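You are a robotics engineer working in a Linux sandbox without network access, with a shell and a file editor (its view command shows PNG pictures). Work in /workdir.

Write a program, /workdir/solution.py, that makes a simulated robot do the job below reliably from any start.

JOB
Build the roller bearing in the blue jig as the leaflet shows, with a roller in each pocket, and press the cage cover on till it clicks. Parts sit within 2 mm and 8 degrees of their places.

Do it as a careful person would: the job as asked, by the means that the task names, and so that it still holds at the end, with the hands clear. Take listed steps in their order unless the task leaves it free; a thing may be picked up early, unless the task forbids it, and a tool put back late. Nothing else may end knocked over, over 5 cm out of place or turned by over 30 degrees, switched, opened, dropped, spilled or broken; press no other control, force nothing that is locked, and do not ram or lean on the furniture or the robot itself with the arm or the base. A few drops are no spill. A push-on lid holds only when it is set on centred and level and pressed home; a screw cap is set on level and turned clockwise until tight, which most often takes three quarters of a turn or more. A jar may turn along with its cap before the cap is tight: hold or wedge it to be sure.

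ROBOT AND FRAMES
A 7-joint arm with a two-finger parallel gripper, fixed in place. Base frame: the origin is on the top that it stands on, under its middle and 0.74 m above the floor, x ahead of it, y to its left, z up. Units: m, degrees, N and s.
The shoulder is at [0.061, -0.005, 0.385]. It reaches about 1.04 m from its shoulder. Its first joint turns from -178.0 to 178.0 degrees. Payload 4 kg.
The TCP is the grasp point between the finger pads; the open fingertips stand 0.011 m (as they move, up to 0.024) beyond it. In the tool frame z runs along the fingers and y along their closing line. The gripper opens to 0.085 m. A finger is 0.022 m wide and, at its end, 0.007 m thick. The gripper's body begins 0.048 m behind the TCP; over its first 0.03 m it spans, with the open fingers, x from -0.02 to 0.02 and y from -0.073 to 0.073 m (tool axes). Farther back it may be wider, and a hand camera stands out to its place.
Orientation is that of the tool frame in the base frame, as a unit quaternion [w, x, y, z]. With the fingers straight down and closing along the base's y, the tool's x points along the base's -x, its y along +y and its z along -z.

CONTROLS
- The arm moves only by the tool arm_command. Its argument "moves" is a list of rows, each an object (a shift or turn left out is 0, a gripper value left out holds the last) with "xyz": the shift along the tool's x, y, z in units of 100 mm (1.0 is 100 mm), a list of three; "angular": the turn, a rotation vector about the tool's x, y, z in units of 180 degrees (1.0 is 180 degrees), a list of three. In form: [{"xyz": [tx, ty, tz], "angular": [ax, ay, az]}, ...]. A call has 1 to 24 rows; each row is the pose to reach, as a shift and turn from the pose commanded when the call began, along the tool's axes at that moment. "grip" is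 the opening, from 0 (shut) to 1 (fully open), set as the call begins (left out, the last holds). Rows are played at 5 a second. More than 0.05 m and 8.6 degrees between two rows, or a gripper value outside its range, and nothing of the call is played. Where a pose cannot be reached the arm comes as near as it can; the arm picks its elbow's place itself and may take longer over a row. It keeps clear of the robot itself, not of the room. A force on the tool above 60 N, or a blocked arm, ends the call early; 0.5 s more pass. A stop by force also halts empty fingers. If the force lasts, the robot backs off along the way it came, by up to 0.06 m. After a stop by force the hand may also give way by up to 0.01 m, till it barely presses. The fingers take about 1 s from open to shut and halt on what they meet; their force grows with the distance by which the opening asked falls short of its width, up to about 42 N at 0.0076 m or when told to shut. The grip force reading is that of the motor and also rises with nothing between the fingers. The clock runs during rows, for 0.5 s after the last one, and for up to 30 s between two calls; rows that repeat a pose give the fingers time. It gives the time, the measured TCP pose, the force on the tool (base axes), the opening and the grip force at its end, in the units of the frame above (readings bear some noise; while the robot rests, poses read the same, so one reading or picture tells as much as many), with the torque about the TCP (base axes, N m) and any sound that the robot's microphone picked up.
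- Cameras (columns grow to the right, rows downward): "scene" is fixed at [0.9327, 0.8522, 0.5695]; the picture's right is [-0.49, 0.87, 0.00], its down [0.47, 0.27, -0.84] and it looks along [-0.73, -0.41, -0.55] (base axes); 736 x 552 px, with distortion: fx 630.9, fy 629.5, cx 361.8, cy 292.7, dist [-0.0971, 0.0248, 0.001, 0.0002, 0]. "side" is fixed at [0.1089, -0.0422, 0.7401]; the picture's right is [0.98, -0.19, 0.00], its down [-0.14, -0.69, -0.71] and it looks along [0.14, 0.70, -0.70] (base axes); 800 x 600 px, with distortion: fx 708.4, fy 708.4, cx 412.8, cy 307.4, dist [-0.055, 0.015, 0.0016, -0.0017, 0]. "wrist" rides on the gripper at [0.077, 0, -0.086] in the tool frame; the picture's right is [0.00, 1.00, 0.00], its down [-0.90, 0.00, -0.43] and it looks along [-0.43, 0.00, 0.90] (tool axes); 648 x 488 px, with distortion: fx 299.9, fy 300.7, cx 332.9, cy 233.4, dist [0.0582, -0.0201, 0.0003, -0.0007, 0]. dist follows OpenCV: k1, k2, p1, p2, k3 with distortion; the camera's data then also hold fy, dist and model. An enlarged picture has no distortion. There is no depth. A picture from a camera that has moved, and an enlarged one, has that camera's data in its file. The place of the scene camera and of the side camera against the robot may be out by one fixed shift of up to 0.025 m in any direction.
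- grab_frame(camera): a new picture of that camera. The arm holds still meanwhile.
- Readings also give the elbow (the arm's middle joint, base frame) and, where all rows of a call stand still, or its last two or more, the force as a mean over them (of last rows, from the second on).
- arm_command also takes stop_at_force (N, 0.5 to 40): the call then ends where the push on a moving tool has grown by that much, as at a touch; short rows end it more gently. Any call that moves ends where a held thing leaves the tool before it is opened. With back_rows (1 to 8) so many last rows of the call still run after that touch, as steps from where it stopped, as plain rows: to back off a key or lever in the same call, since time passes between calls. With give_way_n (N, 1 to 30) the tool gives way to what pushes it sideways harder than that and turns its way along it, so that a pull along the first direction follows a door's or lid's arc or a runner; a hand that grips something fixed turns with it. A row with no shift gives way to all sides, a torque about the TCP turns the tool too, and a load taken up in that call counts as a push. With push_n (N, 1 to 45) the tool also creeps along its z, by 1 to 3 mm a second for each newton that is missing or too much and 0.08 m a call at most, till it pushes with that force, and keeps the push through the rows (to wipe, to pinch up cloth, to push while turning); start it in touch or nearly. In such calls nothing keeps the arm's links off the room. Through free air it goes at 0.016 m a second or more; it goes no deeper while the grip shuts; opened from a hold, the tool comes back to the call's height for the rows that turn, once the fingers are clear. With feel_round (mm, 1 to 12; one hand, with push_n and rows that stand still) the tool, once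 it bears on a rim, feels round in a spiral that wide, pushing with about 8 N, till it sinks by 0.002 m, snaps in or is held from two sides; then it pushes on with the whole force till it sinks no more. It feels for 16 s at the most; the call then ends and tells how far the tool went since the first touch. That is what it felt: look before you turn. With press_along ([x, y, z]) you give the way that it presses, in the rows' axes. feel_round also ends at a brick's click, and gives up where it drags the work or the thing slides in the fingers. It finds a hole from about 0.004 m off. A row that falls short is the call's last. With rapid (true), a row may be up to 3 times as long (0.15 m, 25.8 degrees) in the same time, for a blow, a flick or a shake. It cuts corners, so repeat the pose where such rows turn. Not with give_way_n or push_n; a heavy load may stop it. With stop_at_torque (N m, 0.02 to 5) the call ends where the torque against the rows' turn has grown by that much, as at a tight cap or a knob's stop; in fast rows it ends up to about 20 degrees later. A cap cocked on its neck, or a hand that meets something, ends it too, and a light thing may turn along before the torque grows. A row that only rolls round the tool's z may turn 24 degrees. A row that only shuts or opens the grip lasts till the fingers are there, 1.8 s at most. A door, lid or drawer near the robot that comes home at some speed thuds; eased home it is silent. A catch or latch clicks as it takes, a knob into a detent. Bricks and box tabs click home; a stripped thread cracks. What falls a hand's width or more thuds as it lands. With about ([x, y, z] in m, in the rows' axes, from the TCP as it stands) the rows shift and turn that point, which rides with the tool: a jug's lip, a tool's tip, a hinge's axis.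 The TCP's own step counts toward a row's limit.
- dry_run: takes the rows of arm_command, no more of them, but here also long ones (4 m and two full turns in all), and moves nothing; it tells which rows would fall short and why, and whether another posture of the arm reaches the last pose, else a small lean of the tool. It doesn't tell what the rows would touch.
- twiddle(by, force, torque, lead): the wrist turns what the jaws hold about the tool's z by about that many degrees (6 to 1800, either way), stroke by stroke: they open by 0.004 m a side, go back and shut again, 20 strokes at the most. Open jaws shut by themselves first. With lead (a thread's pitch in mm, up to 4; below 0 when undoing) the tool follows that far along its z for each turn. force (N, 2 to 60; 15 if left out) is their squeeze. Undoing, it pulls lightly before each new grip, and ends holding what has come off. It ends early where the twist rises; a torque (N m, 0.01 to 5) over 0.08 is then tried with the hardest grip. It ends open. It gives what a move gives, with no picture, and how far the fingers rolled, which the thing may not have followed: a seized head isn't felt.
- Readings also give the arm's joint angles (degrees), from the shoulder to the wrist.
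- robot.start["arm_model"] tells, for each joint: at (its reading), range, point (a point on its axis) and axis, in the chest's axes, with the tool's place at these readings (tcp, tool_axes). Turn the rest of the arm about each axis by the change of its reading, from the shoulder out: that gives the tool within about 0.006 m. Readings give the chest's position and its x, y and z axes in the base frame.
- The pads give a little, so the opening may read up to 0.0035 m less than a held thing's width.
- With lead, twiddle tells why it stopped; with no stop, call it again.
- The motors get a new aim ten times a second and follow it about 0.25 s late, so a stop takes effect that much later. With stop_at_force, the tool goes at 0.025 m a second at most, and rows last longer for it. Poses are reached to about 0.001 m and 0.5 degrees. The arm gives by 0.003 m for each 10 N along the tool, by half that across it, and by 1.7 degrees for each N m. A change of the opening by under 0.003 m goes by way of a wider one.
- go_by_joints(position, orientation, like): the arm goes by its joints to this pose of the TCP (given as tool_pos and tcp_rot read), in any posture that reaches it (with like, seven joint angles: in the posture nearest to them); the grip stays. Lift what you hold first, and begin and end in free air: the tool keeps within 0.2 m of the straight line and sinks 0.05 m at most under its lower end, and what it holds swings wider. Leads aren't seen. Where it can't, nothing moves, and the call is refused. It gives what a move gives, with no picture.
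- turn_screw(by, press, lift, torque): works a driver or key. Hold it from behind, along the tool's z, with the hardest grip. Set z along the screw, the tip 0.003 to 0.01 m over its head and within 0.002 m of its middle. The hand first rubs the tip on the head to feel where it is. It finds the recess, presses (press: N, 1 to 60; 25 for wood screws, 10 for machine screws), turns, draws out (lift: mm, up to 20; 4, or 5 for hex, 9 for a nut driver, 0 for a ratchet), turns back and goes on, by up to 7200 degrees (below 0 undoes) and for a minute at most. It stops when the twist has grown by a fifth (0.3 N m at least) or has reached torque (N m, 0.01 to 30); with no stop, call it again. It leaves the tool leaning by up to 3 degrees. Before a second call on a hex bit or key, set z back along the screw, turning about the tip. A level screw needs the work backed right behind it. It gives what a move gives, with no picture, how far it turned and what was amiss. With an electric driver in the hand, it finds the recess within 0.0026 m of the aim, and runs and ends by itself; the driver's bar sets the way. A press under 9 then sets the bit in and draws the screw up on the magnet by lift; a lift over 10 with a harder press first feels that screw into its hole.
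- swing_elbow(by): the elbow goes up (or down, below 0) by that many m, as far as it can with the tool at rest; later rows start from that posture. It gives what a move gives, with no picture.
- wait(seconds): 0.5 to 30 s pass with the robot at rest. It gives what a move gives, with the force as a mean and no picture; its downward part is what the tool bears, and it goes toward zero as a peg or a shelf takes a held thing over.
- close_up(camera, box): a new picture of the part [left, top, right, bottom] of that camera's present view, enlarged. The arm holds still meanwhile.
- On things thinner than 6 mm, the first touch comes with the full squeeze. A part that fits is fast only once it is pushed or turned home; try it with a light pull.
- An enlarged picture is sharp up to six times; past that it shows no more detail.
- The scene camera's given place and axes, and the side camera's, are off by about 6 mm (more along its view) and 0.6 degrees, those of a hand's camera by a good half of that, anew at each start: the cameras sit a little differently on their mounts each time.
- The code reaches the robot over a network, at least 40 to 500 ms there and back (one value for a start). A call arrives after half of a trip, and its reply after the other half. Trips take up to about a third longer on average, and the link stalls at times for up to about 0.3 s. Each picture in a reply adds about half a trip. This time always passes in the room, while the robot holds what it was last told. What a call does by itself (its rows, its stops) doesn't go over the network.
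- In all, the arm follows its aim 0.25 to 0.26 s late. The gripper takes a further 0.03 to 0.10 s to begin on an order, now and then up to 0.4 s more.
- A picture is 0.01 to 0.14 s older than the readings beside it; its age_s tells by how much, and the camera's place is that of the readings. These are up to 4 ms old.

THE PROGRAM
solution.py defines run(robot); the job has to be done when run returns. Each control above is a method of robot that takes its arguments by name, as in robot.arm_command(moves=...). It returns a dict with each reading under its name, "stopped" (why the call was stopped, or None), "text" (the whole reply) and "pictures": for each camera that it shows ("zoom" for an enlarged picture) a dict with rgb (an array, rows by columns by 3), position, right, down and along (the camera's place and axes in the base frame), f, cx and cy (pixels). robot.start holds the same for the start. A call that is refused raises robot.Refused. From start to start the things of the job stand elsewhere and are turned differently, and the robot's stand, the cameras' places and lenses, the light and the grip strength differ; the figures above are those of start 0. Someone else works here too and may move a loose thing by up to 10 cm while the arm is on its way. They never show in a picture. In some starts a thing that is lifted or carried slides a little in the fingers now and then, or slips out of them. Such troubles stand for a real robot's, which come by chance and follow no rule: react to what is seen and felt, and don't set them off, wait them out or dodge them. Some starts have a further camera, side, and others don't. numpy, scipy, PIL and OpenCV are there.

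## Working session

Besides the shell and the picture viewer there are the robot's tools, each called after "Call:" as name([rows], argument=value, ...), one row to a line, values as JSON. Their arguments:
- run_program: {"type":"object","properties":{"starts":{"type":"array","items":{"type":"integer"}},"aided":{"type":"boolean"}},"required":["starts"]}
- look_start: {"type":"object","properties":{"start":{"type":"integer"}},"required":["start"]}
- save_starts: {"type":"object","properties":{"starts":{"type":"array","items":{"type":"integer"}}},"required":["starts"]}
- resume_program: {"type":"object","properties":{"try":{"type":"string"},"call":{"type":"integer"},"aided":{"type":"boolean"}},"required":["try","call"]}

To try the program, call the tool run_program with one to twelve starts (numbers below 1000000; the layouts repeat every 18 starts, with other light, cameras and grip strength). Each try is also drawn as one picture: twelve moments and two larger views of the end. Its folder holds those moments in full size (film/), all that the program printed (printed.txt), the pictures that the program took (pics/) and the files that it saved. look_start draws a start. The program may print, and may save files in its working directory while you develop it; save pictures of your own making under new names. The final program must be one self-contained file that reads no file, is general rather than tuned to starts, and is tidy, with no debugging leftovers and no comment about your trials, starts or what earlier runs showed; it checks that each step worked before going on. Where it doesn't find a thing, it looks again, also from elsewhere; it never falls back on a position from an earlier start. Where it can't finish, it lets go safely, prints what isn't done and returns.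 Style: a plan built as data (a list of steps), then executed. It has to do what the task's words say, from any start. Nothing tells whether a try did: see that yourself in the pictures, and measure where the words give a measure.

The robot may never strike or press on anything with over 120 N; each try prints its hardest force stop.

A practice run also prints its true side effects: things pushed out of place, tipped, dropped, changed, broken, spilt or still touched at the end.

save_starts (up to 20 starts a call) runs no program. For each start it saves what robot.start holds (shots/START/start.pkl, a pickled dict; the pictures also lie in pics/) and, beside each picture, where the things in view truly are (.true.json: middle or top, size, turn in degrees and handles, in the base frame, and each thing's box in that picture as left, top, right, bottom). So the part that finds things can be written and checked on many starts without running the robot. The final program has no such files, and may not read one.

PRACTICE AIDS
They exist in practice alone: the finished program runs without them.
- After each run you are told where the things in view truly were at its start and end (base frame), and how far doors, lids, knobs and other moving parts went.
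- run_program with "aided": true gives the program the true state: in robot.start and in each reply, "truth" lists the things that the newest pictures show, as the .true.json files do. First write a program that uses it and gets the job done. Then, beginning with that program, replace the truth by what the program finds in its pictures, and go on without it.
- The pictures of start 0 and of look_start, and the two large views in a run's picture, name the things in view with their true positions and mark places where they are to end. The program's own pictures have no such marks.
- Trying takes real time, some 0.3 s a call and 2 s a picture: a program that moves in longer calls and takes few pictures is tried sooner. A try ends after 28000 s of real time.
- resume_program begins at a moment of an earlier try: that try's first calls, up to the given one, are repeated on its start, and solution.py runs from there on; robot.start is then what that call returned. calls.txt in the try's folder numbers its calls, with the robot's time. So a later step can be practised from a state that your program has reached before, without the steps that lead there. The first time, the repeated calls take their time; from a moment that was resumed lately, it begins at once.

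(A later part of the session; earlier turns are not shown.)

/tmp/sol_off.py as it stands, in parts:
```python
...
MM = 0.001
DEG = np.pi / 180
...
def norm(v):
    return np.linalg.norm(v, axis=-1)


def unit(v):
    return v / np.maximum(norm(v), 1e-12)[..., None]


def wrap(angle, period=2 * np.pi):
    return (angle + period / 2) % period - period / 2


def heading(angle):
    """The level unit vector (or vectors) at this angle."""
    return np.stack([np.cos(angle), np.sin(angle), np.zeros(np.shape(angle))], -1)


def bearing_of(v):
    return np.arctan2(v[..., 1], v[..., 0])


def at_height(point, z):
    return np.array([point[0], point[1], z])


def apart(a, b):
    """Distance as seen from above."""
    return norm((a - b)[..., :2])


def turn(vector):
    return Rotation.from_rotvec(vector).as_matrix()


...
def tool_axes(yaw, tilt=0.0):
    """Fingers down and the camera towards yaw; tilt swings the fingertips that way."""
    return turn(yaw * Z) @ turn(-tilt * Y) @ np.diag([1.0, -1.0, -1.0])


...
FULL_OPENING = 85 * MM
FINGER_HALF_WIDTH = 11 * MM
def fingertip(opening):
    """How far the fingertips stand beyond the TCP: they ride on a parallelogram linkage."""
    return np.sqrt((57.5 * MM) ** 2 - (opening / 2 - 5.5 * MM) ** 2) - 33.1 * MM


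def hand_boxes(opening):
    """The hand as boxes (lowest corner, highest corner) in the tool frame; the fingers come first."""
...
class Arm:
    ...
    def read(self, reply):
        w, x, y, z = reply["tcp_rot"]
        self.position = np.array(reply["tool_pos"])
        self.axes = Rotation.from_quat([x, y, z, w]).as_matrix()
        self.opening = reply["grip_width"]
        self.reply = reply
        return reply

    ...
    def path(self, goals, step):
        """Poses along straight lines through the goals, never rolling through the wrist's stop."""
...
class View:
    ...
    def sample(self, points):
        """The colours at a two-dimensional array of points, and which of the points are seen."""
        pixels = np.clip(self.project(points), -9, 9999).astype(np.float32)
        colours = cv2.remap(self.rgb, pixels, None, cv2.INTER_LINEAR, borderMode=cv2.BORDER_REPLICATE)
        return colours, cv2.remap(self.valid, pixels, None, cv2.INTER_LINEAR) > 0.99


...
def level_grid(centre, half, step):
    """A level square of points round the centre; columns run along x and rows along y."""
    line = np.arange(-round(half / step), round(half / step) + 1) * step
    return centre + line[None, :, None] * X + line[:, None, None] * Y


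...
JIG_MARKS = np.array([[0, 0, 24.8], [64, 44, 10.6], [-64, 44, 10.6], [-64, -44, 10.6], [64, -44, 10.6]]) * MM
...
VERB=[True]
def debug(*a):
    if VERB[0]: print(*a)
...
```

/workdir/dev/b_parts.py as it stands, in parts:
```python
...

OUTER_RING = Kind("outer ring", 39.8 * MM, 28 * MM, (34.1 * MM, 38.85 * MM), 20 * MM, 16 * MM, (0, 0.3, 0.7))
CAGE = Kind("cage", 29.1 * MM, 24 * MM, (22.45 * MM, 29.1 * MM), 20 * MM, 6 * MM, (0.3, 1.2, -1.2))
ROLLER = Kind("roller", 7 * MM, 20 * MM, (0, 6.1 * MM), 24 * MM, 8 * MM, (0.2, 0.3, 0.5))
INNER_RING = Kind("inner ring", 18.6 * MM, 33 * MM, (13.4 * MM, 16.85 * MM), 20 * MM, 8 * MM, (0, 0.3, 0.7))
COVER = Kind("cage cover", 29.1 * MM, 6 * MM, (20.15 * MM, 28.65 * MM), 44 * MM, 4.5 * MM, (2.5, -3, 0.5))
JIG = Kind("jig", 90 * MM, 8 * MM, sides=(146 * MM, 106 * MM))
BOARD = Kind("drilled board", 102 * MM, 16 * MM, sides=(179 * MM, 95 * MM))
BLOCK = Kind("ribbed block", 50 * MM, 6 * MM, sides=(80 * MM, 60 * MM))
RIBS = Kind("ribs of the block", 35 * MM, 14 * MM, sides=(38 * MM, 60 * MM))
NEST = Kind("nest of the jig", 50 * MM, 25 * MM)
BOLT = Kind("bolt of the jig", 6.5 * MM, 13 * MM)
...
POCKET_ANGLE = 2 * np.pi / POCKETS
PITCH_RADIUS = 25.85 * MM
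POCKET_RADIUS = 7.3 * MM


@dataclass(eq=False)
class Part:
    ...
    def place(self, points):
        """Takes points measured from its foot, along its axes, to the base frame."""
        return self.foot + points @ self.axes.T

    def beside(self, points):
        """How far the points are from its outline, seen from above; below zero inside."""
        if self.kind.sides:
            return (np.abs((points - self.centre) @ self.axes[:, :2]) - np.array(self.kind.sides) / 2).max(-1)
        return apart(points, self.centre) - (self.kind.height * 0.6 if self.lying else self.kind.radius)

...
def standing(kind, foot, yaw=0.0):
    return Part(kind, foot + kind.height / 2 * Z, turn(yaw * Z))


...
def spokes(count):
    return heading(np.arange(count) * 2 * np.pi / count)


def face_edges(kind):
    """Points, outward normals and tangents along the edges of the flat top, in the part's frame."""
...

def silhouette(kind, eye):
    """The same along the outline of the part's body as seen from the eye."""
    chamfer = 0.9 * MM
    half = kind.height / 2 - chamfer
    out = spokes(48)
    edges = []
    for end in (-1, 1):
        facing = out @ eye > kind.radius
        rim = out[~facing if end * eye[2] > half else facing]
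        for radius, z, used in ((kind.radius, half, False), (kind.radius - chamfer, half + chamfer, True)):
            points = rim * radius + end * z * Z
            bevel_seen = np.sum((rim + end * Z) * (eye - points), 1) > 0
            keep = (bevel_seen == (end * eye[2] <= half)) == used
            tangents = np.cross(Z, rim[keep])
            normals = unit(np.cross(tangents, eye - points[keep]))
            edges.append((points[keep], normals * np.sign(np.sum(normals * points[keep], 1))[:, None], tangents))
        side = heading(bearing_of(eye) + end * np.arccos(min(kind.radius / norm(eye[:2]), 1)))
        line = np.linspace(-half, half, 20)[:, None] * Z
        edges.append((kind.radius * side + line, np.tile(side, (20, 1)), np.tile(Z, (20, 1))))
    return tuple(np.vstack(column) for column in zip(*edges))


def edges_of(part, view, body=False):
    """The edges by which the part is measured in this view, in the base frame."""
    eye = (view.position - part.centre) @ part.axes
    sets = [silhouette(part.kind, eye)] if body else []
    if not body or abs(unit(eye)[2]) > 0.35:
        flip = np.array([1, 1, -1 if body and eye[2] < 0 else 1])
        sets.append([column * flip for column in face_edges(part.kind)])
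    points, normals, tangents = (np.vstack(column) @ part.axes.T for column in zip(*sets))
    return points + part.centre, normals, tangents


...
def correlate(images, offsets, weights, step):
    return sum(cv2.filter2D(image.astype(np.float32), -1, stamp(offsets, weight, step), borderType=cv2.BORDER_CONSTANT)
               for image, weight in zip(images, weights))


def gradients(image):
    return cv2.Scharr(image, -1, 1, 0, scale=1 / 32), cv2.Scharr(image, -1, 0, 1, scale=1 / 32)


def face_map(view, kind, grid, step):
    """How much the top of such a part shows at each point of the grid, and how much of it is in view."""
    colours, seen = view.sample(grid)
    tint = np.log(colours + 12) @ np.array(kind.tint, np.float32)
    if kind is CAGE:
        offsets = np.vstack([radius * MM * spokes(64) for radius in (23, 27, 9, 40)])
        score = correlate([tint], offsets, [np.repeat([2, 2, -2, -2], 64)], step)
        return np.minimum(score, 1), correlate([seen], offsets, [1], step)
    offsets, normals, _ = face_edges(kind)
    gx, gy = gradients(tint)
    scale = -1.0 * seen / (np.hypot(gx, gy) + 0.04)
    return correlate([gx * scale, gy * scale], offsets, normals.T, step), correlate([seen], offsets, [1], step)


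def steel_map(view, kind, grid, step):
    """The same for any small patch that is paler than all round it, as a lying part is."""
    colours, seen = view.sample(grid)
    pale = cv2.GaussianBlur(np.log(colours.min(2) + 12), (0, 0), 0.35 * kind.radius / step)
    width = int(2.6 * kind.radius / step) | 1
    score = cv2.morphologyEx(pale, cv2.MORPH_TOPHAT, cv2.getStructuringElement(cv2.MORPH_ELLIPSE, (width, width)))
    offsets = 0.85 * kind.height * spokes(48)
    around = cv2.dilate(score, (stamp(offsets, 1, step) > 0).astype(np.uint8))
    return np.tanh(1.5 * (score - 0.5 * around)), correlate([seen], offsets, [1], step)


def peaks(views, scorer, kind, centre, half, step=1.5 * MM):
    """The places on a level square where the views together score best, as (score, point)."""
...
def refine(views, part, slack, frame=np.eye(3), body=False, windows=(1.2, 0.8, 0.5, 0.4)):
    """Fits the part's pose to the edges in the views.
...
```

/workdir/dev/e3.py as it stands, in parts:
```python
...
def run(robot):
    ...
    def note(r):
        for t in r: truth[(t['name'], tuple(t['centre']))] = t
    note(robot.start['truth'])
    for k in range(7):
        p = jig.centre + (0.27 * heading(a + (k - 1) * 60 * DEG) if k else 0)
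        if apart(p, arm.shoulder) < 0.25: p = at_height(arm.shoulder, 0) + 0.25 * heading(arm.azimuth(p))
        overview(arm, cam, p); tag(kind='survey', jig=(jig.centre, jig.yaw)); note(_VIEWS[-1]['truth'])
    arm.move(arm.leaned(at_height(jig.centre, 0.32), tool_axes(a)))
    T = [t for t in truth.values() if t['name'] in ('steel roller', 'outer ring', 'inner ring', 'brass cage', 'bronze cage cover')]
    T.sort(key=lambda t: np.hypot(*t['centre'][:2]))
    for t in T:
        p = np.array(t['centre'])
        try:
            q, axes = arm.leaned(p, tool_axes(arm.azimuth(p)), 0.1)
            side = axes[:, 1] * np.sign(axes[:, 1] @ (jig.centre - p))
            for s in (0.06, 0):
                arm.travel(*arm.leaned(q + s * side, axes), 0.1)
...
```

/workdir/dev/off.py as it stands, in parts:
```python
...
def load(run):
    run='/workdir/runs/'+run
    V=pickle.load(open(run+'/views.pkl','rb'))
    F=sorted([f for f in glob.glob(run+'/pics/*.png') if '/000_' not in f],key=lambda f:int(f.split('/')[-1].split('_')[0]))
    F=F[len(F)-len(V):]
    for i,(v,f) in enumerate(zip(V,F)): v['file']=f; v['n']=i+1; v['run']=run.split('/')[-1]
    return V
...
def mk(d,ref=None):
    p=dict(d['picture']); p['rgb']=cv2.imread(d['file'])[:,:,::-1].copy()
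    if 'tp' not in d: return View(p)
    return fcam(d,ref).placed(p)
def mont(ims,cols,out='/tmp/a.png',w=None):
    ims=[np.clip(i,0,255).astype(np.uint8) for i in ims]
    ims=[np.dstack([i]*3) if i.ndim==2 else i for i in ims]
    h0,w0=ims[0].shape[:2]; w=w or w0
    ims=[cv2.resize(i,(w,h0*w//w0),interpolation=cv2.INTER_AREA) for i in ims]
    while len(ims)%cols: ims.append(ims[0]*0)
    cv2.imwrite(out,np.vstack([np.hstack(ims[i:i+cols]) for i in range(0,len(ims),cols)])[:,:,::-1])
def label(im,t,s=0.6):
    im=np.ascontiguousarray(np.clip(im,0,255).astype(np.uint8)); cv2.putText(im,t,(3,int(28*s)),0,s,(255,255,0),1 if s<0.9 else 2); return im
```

View /tmp/a.png

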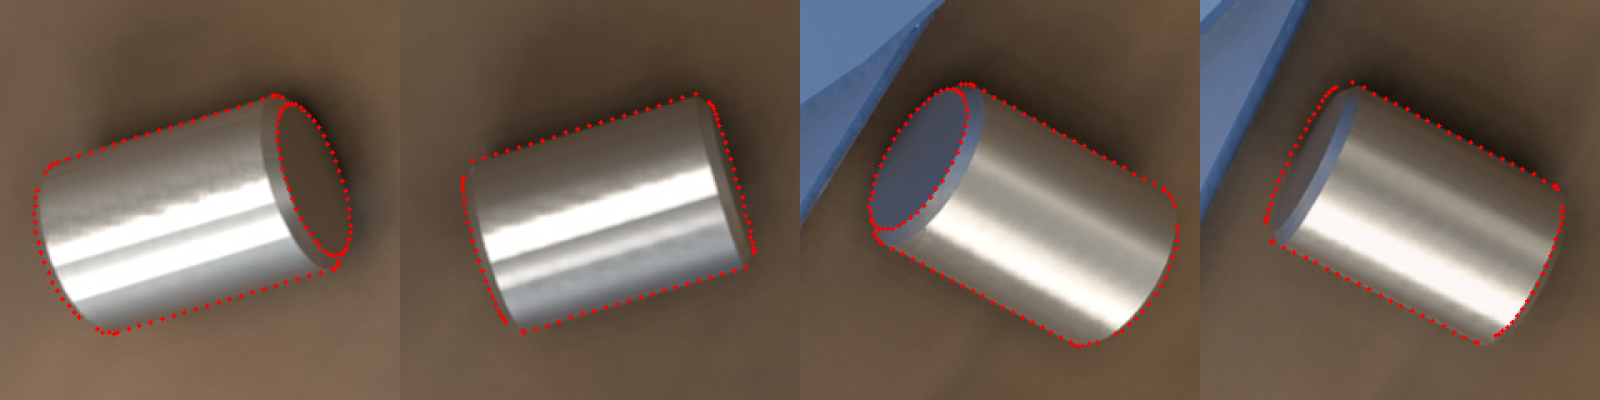

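```bash
cd /workdir; python3 - <<'E'
import re
s=open('dev/b_parts.py').read()
a=s.index('def silhouette'); b=s.index('def edges_of')
s=s[:a]+'''def mantle_edges(kind, eye):
    """The same round the piece of the part's mantle that is seen from the eye."""
    half = kind.height / 2 - CHAMFER
    spread = np.arccos(min(kind.radius / norm(eye[:2]), 1))
    arc = heading(bearing_of(eye) + spread * np.linspace(-0.9, 0.9, 20))
    line = np.linspace(-half, half, 20)[:, None] * Z
    edges = []
    for end in (-1, 1):
        side = heading(bearing_of(eye) + end * spread)
        outward = unit(np.cross(unit(eye), np.cross(Z, arc))) * end
        edges.append((kind.radius * arc + end * half * Z, outward, np.cross(Z, arc)))
        edges.append((kind.radius * side + line, np.tile(side, (20, 1)), np.tile(Z, (20, 1))))
    return tuple(np.vstack(column) for column in zip(*edges))


'''+s[b:]
s=s.replace('silhouette(','mantle_edges(').replace("POCKET_RADIUS = 7.3 * MM\n","POCKET_RADIUS = 7.3 * MM\nCHAMFER = 0.9 * MM\n")
s=s.replace("(2.5, -3, 0.5))","(3.5, -3, 0))")
open('dev/b_parts.py','w').write(s)
E
cat > dev/d_bench.py <<'E'

# ---------------------------------------------------------------- what is where on the bench

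WORK_RADIUS = 0.58
# How each kind is looked for: the map, the height at which it is read, and the score of a clear sighting.
SEARCHES = ((OUTER_RING, face_map, 28 * MM, 0.35), (CAGE, face_map, 10 * MM, 0.36),
            (INNER_RING, face_map, 33 * MM, 0.32), (COVER, face_map, 6 * MM, 0.26),
            (ROLLER, face_map, 20 * MM, 0.48), (ROLLER, steel_map, 12 * MM, 0.55),
            (INNER_RING, steel_map, 28 * MM, 0.6))


def tall_points(views):
    """Points on whatever stands higher than the parts, such as the leaflet."""
    sift, matcher = cv2.SIFT_create(contrastThreshold=0.015), cv2.BFMatcher()
    features = []
    for view in views:
        grey = cv2.cvtColor(view.rgb.astype(np.uint8), cv2.COLOR_RGB2GRAY)
        keys, codes = sift.detectAndCompute(grey, (view.valid > 0.99).astype(np.uint8))
        if len(keys) > 2:
            features.append((view.position, view.rays(np.array([key.pt for key in keys])), codes))
    points = [np.empty((0, 3))]
    for (eye, rays, codes), (other_eye, other_rays, other_codes) in combinations(features, 2):
        base = other_eye - eye
        pairs = np.array([(best.queryIdx, best.trainIdx) for best, second in matcher.knnMatch(codes, other_codes, 2)
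                          if best.distance < 0.85 * second.distance], int).reshape(-1, 2)
        a, b = rays[pairs[:, 0]], other_rays[pairs[:, 1]]
        across = np.cross(a, b)
        depth = np.sum(np.cross(base, b) * across, 1) / np.maximum(norm(across) ** 2, 1e-9)
        good = (np.abs(unit(across) @ base) < 1.5 * MM) & (norm(across) > 0.12) & (depth > 0.1) & (depth < 0.9)
        points.append((eye + depth[:, None] * a)[good])
    points = np.vstack(points)
    points = points[(points[:, 2] > 60 * MM) & (points[:, 2] < 0.3)]
    points = np.unique(np.round(points / (6 * MM)), axis=0) * 6 * MM
    return points[cKDTree(points).query_ball_point(points, 35 * MM, return_length=True) > 3]


def find_slab(views, kind, centre, half, step=2 * MM):
    """The best match for a pale rectangular thing that lies on the bench."""
    grid = level_grid(at_height(centre, kind.height), half + kind.radius, step).astype(np.float32)
    field, count = 0, 0.5
    for view in views:
        colours, seen = view.sample(grid)
        field, count = field + edge_field(colours, kind) * seen, count + seen
    field = field / count
    near = apart(grid, centre) <= half
    offsets, normals, _ = face_edges(kind)
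    found = []
    for yaw in np.arange(0, 180, 2.5) * DEG:
        score = correlate(field, offsets @ turn(-yaw * Z), (normals @ turn(-yaw * Z)).T, step) * near
        foot = at_height(grid.reshape(-1, 3)[score.argmax()], 0.0).astype(float)
        found.append(replace(standing(kind, foot, yaw), match=score.max()))
    best = max(found, key=lambda slab: slab.match)
    return replace(refine(views, best, (2, 2, 0, 0, 0, 2), windows=(4, 3, 2)), match=best.match)


def surface(thing):
    """Points all over a thing."""
    kind = thing.kind
    heights = np.arange(kind.height, 0, -4 * MM)[:, None, None] * Z
    if kind.sides:
        x, y = (np.linspace(-side / 2, side / 2, int(side / (3 * MM)) + 2) for side in kind.sides)
        top = x[:, None, None] * X + y[None, :, None] * Y
        rim = np.vstack([top[0], top[-1], top[:, 0], top[:, -1]])
        top = top[::2, ::2]
    else:
        rim = kind.radius * spokes(int(kind.radius / (0.5 * MM)) + 6)
        top = np.arange(0, 1, 5 * MM / kind.radius)[:, None, None] * rim[::2]
    return thing.place(np.vstack([(rim + heights).reshape(-1, 3), top.reshape(-1, 3) + kind.height * Z]))


class Bench:
    """The jig, the wooden stands, the parts sighted round them and the parts fitted so far."""

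    def __init__(self, jig):
        self.jig = jig
        self.centre = jig.foot
        self.yaw = bearing_of(jig.axes[:, 0])
        self.fittings = [standing(NEST, self.centre)]
        self.fittings += [standing(BOLT, at_height(jig.place(mark), 0.0)) for mark in JIG_MARKS[1:]]
        self.stands, self.sighted, self.fitted = [], [], []
        self.tall = np.empty((0, 3))
        self.ground = []

    def survey(self, views):
        """Renews all sightings; a sighting's match is above 1 where it is clear."""
        self.tall = np.vstack([self.tall, tall_points(views)])
        board = find_slab(views, BOARD, self.centre, WORK_RADIUS)
        self.stands = [board] if board.match > 0.35 else []
        covers = peaks(views, face_map, COVER, at_height(self.centre, RIBS.height + COVER.height), WORK_RADIUS)
        blocks = [find_slab(views, BLOCK, point, 15 * MM) for _, point in covers[:5]]
        block = max(blocks, key=lambda slab: slab.match, default=None)
        debug("board", board.centre / MM, bearing_of(board.axes[:, 0]) / DEG, board.match, [(round(b.match, 2), b.centre[:2] / MM, round(bearing_of(b.axes[:, 0]) / DEG)) for b in blocks[:2]], len(self.tall))
        if block and block.match > 0.22:
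            self.stands += [block, standing(RIBS, block.foot, bearing_of(block.axes[:, 0]))]
        sightings = []
        for (kind, scorer, height, clear), support in product(SEARCHES, [None, self.jig, *self.stands]):
            middle, half, level = ((support.centre, support.kind.radius + kind.radius, support.kind.height)
                                   if support else (self.centre, WORK_RADIUS, 0.0))
            for score, point in peaks(views, scorer, kind, at_height(middle, level + height), half)[:25]:
                if score > 0.55 * clear and (support is None or support.beside(point) < 3 * MM):
                    sightings.append(replace(standing(kind, at_height(point, level)), match=score / clear))
        self.sighted = []
        for part in sorted(sightings, key=lambda part: -part.match):
            if self.is_new(part):
                self.sighted.append(part)
        self.ground += [part.centre for part in self.sighted if part.match > 1.2] + [s.centre for s in self.stands]

    def is_new(self, part):
        """Whether a sighting is not explained by something already known."""
        known = self.fittings + [p for p in self.sighted if p.match > 1 or p.kind is part.kind]
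        return (all(thing.beside(part.centre) > 0.7 * part.kind.radius for thing in known)
                and np.all(apart(self.tall, part.centre) > 35 * MM))

    def levels(self, point, reach):
        """The heights on which a thing within reach of the point could stand."""
        return sorted({0.0} | {s.kind.height for s in [self.jig, *self.stands] if s.beside(point) < reach})

    def obstacles(self, point, radius, without=None):
        """Points on the low things round the point, thinned out with the distance."""
        things = [self.jig, *self.fittings, *self.stands, *self.fitted]
        things += [part for part in self.sighted if part.match > 1 and part is not without]
        points = np.vstack([surface(thing) for thing in things])
        distance = apart(points, point)
        return points[(distance < radius + 25 * MM) | ((distance < 0.22) & (np.arange(len(points)) % 4 == 0))]

    def room(self, obstacles, position, axes, openings):
        """How far the hand at this pose stays off the obstacles; zero if it is near the bench or anything tall."""
        def distance(points, boxes):
            local = (points - position) @ axes
            outside = np.maximum(boxes[:, :1] - local, local - boxes[:, 1:])
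            return norm(np.maximum(outside, 0)).min(initial=1.0)

        boxes = np.vstack([hand_boxes(openings[0])[:2], hand_boxes(openings[1])])
        lowest = position[2] + (boxes[6:] * axes[2]).min(1).sum(1).min()
        if lowest < 8 * MM or distance(self.tall, boxes) < 25 * MM:
            return 0.0
        return distance(obstacles, boxes)

    def clearings(self):
        """Spots on the bench between the jig and the things seen on it, each with the room round it."""
        ends = np.array([self.centre, *self.ground]) * [1, 1, 0]
        spots = np.vstack([np.linspace(a, b, 7) for a, b in combinations(ends, 2)])
        spots = np.unique(np.round(spots / (15 * MM)), axis=0) * 15 * MM
        things = [self.jig, *self.stands, *(part for part in self.sighted if part.match > 0.8)]
        return spots, np.min([thing.beside(spots) for thing in things], 0)


# ---------------------------------------------------------------- grips

TILT_RANGE = (-46 * DEG, 57 * DEG)


@dataclass
class Grip:
    """A way to take a part, with the fingers closing level."""
    cost: float
    width: float
    yaw: float
    tilt: float
    low: float     # height of the fingers' lowest corner over the part's middle
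    ahead: float   # how far that corner lies beyond the part's middle, the way the fingers point

    def pose(self, part):
        axes = tool_axes(self.yaw, self.tilt)
        way = 1 if self.tilt >= 0 else -1
        corner = part.centre + self.low * Z + way * self.ahead * heading(self.yaw)
        return corner - axes @ [-way * FINGER_HALF_WIDTH, 0, fingertip(self.width)], axes

    @property
    def opening(self):
        return min(self.width + 9 * MM, FULL_OPENING)


def pad_middle(tilt, height):
    """How far beyond its lowest corner the middle of a tilted pad lies, at this height over that corner."""
    slope = max(np.tan(abs(tilt)), 1e-6)
    return (min(height / slope, 2 * FINGER_HALF_WIDTH / np.cos(tilt) - height * slope) - height * slope) / 2


def grips(part):
    """All ways to take the part; those that need no second grip cost least."""
    kind, width = part.kind, 2 * part.kind.radius
    tilts = np.arange(-45, 56, 5) * DEG
    offsets = np.array([0, -2.5, 2.5, -5, 5, -7, 7] if kind is ROLLER else [0]) * MM
    if part.lying:
        along = bearing_of(part.axis)
        low = -6.2 * MM
        for yaw, tilt in product((along, along + np.pi), np.array([46, 50, 55, -35, -40, -44]) * DEG):
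            # Tilted so far, and held so near one end, it can be swung upright and set down.
            ahead = kind.height / 2 - MM - 2 * FINGER_HALF_WIDTH * np.cos(tilt)
            yield Grip(abs(wrap(tilt - 50 * DEG, 90 * DEG)), width, yaw, tilt, low, min(ahead, 0))
        for quarter, tilt, offset in product(range(4), tilts, offsets):
            yield Grip(6 + abs(tilt) + abs(offset) / (5 * MM), kind.height if quarter % 2 else width,
                       along + quarter * 90 * DEG, tilt, low, offset - pad_middle(tilt, -low))
        return
    yaws = np.arange(0, 2 * np.pi, POCKET_ANGLE if kind is CAGE else 7.5 * DEG) + bearing_of(part.axes[:, 0])
    for yaw, tilt, offset in product(yaws, tilts, offsets):
        bite = min(kind.bite + 16 * MM * abs(np.sin(tilt)), kind.height - MM)
        cost = 3 * (tilt != 0) + 3 * abs(tilt) + abs(offset) / (5 * MM)
        for extra, depth in ((0, bite), (3, 0.55 * bite))[:2 if kind is ROLLER else 1]:
            yield Grip(cost + extra, width, yaw, tilt, kind.height / 2 - depth, offset - pad_middle(tilt, 0.7 * depth))

E
python3 - <<'E'
s=open('/workdir/dev/b_parts.py').read()
a=s.index('def face_map'); b=s.index('def steel_map')
s=s[:a]+'''def tinted(colours, kind):
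    return np.log(colours + 12) @ np.array(kind.tint, np.float32)


def edge_field(colours, kind):
    """The way in which the kind's tint falls off, of nearly unit length at any clear edge."""
    slope = np.array(gradients(tinted(colours, kind)))
    return -slope / (np.hypot(*slope) + 0.04)


def face_map(view, kind, grid, step):
    """How much the top of such a part shows at each point of the grid, and how much of it is in view."""
    colours, seen = view.sample(grid)
    if kind is CAGE:
        offsets = np.vstack([radius * MM * spokes(64) for radius in (23, 27, 9, 40)])
        score = np.minimum(correlate([tinted(colours, kind)], offsets, [np.repeat([2, 2, -2, -2], 64)], step), 1)
    else:
        offsets, normals, _ = face_edges(kind)
        score = correlate(edge_field(colours, kind), offsets, normals.T, step)
    return score, correlate([seen], offsets, [1], step)


'''+s[b:]
open('/workdir/dev/b_parts.py','w').write(s)
E
cat > dev/t_surv.py.txt <<'E'
import sys,time; sys.path.insert(0,'dev')
from off import *
NM={'outer ring':OUTER_RING,'brass cage':CAGE,'steel roller':ROLLER,'inner ring':INNER_RING,'bronze cage cover':COVER}
ims=[]
for r in sys.argv[1:]:
    L=load(r.split('/')[-1]); D=[d for d in L if d.get('kind')=='survey'][:8]; V=[mk(d) for d in D]; c,y=D[0]['jig']
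    lay=int(r.split('start')[1])%18
    T=list({(t['name'],tuple(t['centre'])):t for f in glob.glob(f'shots/{lay}/pics/*.true.json') for t in __import__('json').load(open(f))['things'] if t['name'] in NM}.values())
    t0=time.time(); B=Bench(standing(JIG,c,y)); sol_off.VERB[0]=len(sys.argv)<4; B.survey(V)
    ok=lambda p,t: NM[t['name']] is p.kind and apart(p.centre,np.array(t['centre']))<.009
    print(r[5:],round(time.time()-t0),[round(float(s.match),2) for s in B.stands[:2]],{k.name:[round(float(max([p.match for p in B.sighted if ok(p,t)],default=0)),1) for t in T if NM[t['name']] is k] for k in NM.values()})
    bad=[p for p in B.sighted if not any(ok(p,t) for t in T)]
    print('     false',len(bad),[(p.kind.name,round(float(p.match),2),(p.foot-c).round(2).tolist()) for p in bad if p.match>0.9])
    g=level_grid(c,.6,.0025); S=[v.sample(g) for v in V]; im=sum(a*b[...,None] for a,b in S)/(sum(b for a,b in S)[...,None]+1e-3); im=np.ascontiguousarray(im.astype(np.uint8))
    px=lambda p: tuple(int(x) for x in (p-g[0,0])[:2]/.0025)
    for p in B.tall: cv2.circle(im,px(p),1,(255,0,int(p[2]*900)),-1)
    for p in B.sighted: cv2.circle(im,px(p.centre),int(p.kind.radius/.0025)+2,(0,255,0) if p.match>1 else (255,255,0),1)
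    for s in B.stands:
        for p in edges_of(s,V[0])[0]: cv2.circle(im,px(p),0,(0,255,255),-1)
    ims.append(label(im[::-1],r[5:]))
mont(ims,4)
E
python3 dev/t_surv.py.txt runs/006*
```

```text
006_start0 7 [0.73, 0.59] {'outer ring': [1.9], 'cage': [1.6], 'roller': [1.4, 1.5, 1.5, 1.5, 1.3, 1.5, 1.2, 1.3], 'inner ring': [1.9], 'cage cover': [2.0]}
     false 35 [('roller', 1.14, [-0.31, -0.27, 0.0])]
006_start1 8 [0.71, 0.57] {'outer ring': [2.1], 'cage': [1.5], 'roller': [1.4, 1.2, 1.3, 1.3, 1.5, 1.5, 1.1, 1.4], 'inner ring': [1.4], 'cage cover': [1.9]}
     false 17 [('roller', 1.01, [-0.41, 0.02, 0.0])]
006_start12 8 [0.73, 0.6] {'outer ring': [2.1], 'cage': [1.6], 'roller': [1.4, 1.4, 1.4, 0.9, 0.9, 1.3, 1.2, 1.3], 'inner ring': [1.8], 'cage cover': [1.9]}
     false 25 [('roller', 0.91, [-0.34, -0.07, 0.0])]
006_start13 8 [0.67, 0.48] {'outer ring': [1.5], 'cage': [1.4], 'roller': [1.3, 1.2, 1.3, 1.3, 1.3, 1.1, 1.3, 1.3], 'inner ring': [1.5], 'cage cover': [0.9]}
     false 31 [('roller', 1.05, [-0.41, 0.02, 0.0])]
006_start15 8 [0.67, 0.5] {'outer ring': [2.0], 'cage': [1.6], 'roller': [1.4, 1.3, 1.3, 1.0, 1.3, 1.4, 1.5, 1.4], 'inner ring': [1.7], 'cage cover': [1.1]}
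     false 25 [('roller', 1.16, [-0.41, 0.03, 0.0])]
006_start17 8 [0.69, 0.62] {'outer ring': [1.9], 'cage': [1.7], 'roller': [1.3, 1.0, 1.4, 1.3, 1.4, 1.5, 1.4, 1.4], 'inner ring': [1.6], 'cage cover': [2.0]}
     false 19 [('roller', 1.18, [-0.41, 0.03, 0.0])]
006_start3 8 [0.66, 0.52] {'outer ring': [1.9], 'cage': [0.0], 'roller': [1.2, 1.3, 1.3, 1.4, 1.3, 1.3, 1.0, 1.3], 'inner ring': [1.9], 'cage cover': [2.1]}
     false 28 [('cage cover', 1.67, [-0.04, -0.13, 0.0]), ('roller', 0.96, [-0.41, 0.02, 0.0])]
006_start5 8 [0.73, 0.61] {'outer ring': [2.0], 'cage': [1.9], 'roller': [1.5, 1.4, 1.5, 1.4, 1.5, 1.0, 1.1, 1.4], 'inner ring': [1.7], 'cage cover': [2.0]}
     false 40 [('roller', 1.15, [-0.41, 0.03, 0.0])]
006_start8 9 [0.73, 0.55] {'outer ring': [1.9], 'cage': [1.8], 'roller': [1.5, 1.4, 1.0, 1.4, 1.4, 1.5, 1.4, 1.6], 'inner ring': [2.1], 'cage cover': [1.3]}
     false 25 [('roller', 1.09, [-0.41, 0.03, 0.0]), ('roller', 1.07, [-0.47, 0.03, 0.0])]
006_start9 9 [0.48, 0.38] {'outer ring': [1.7], 'cage': [1.7], 'roller': [0.9, 1.0, 1.0, 1.1, 1.1, 0.9, 1.0, 1.1], 'inner ring': [1.2], 'cage cover': [1.4]}
     false 32 [('roller', 0.96, [-0.4, 0.03, 0.0])]
```

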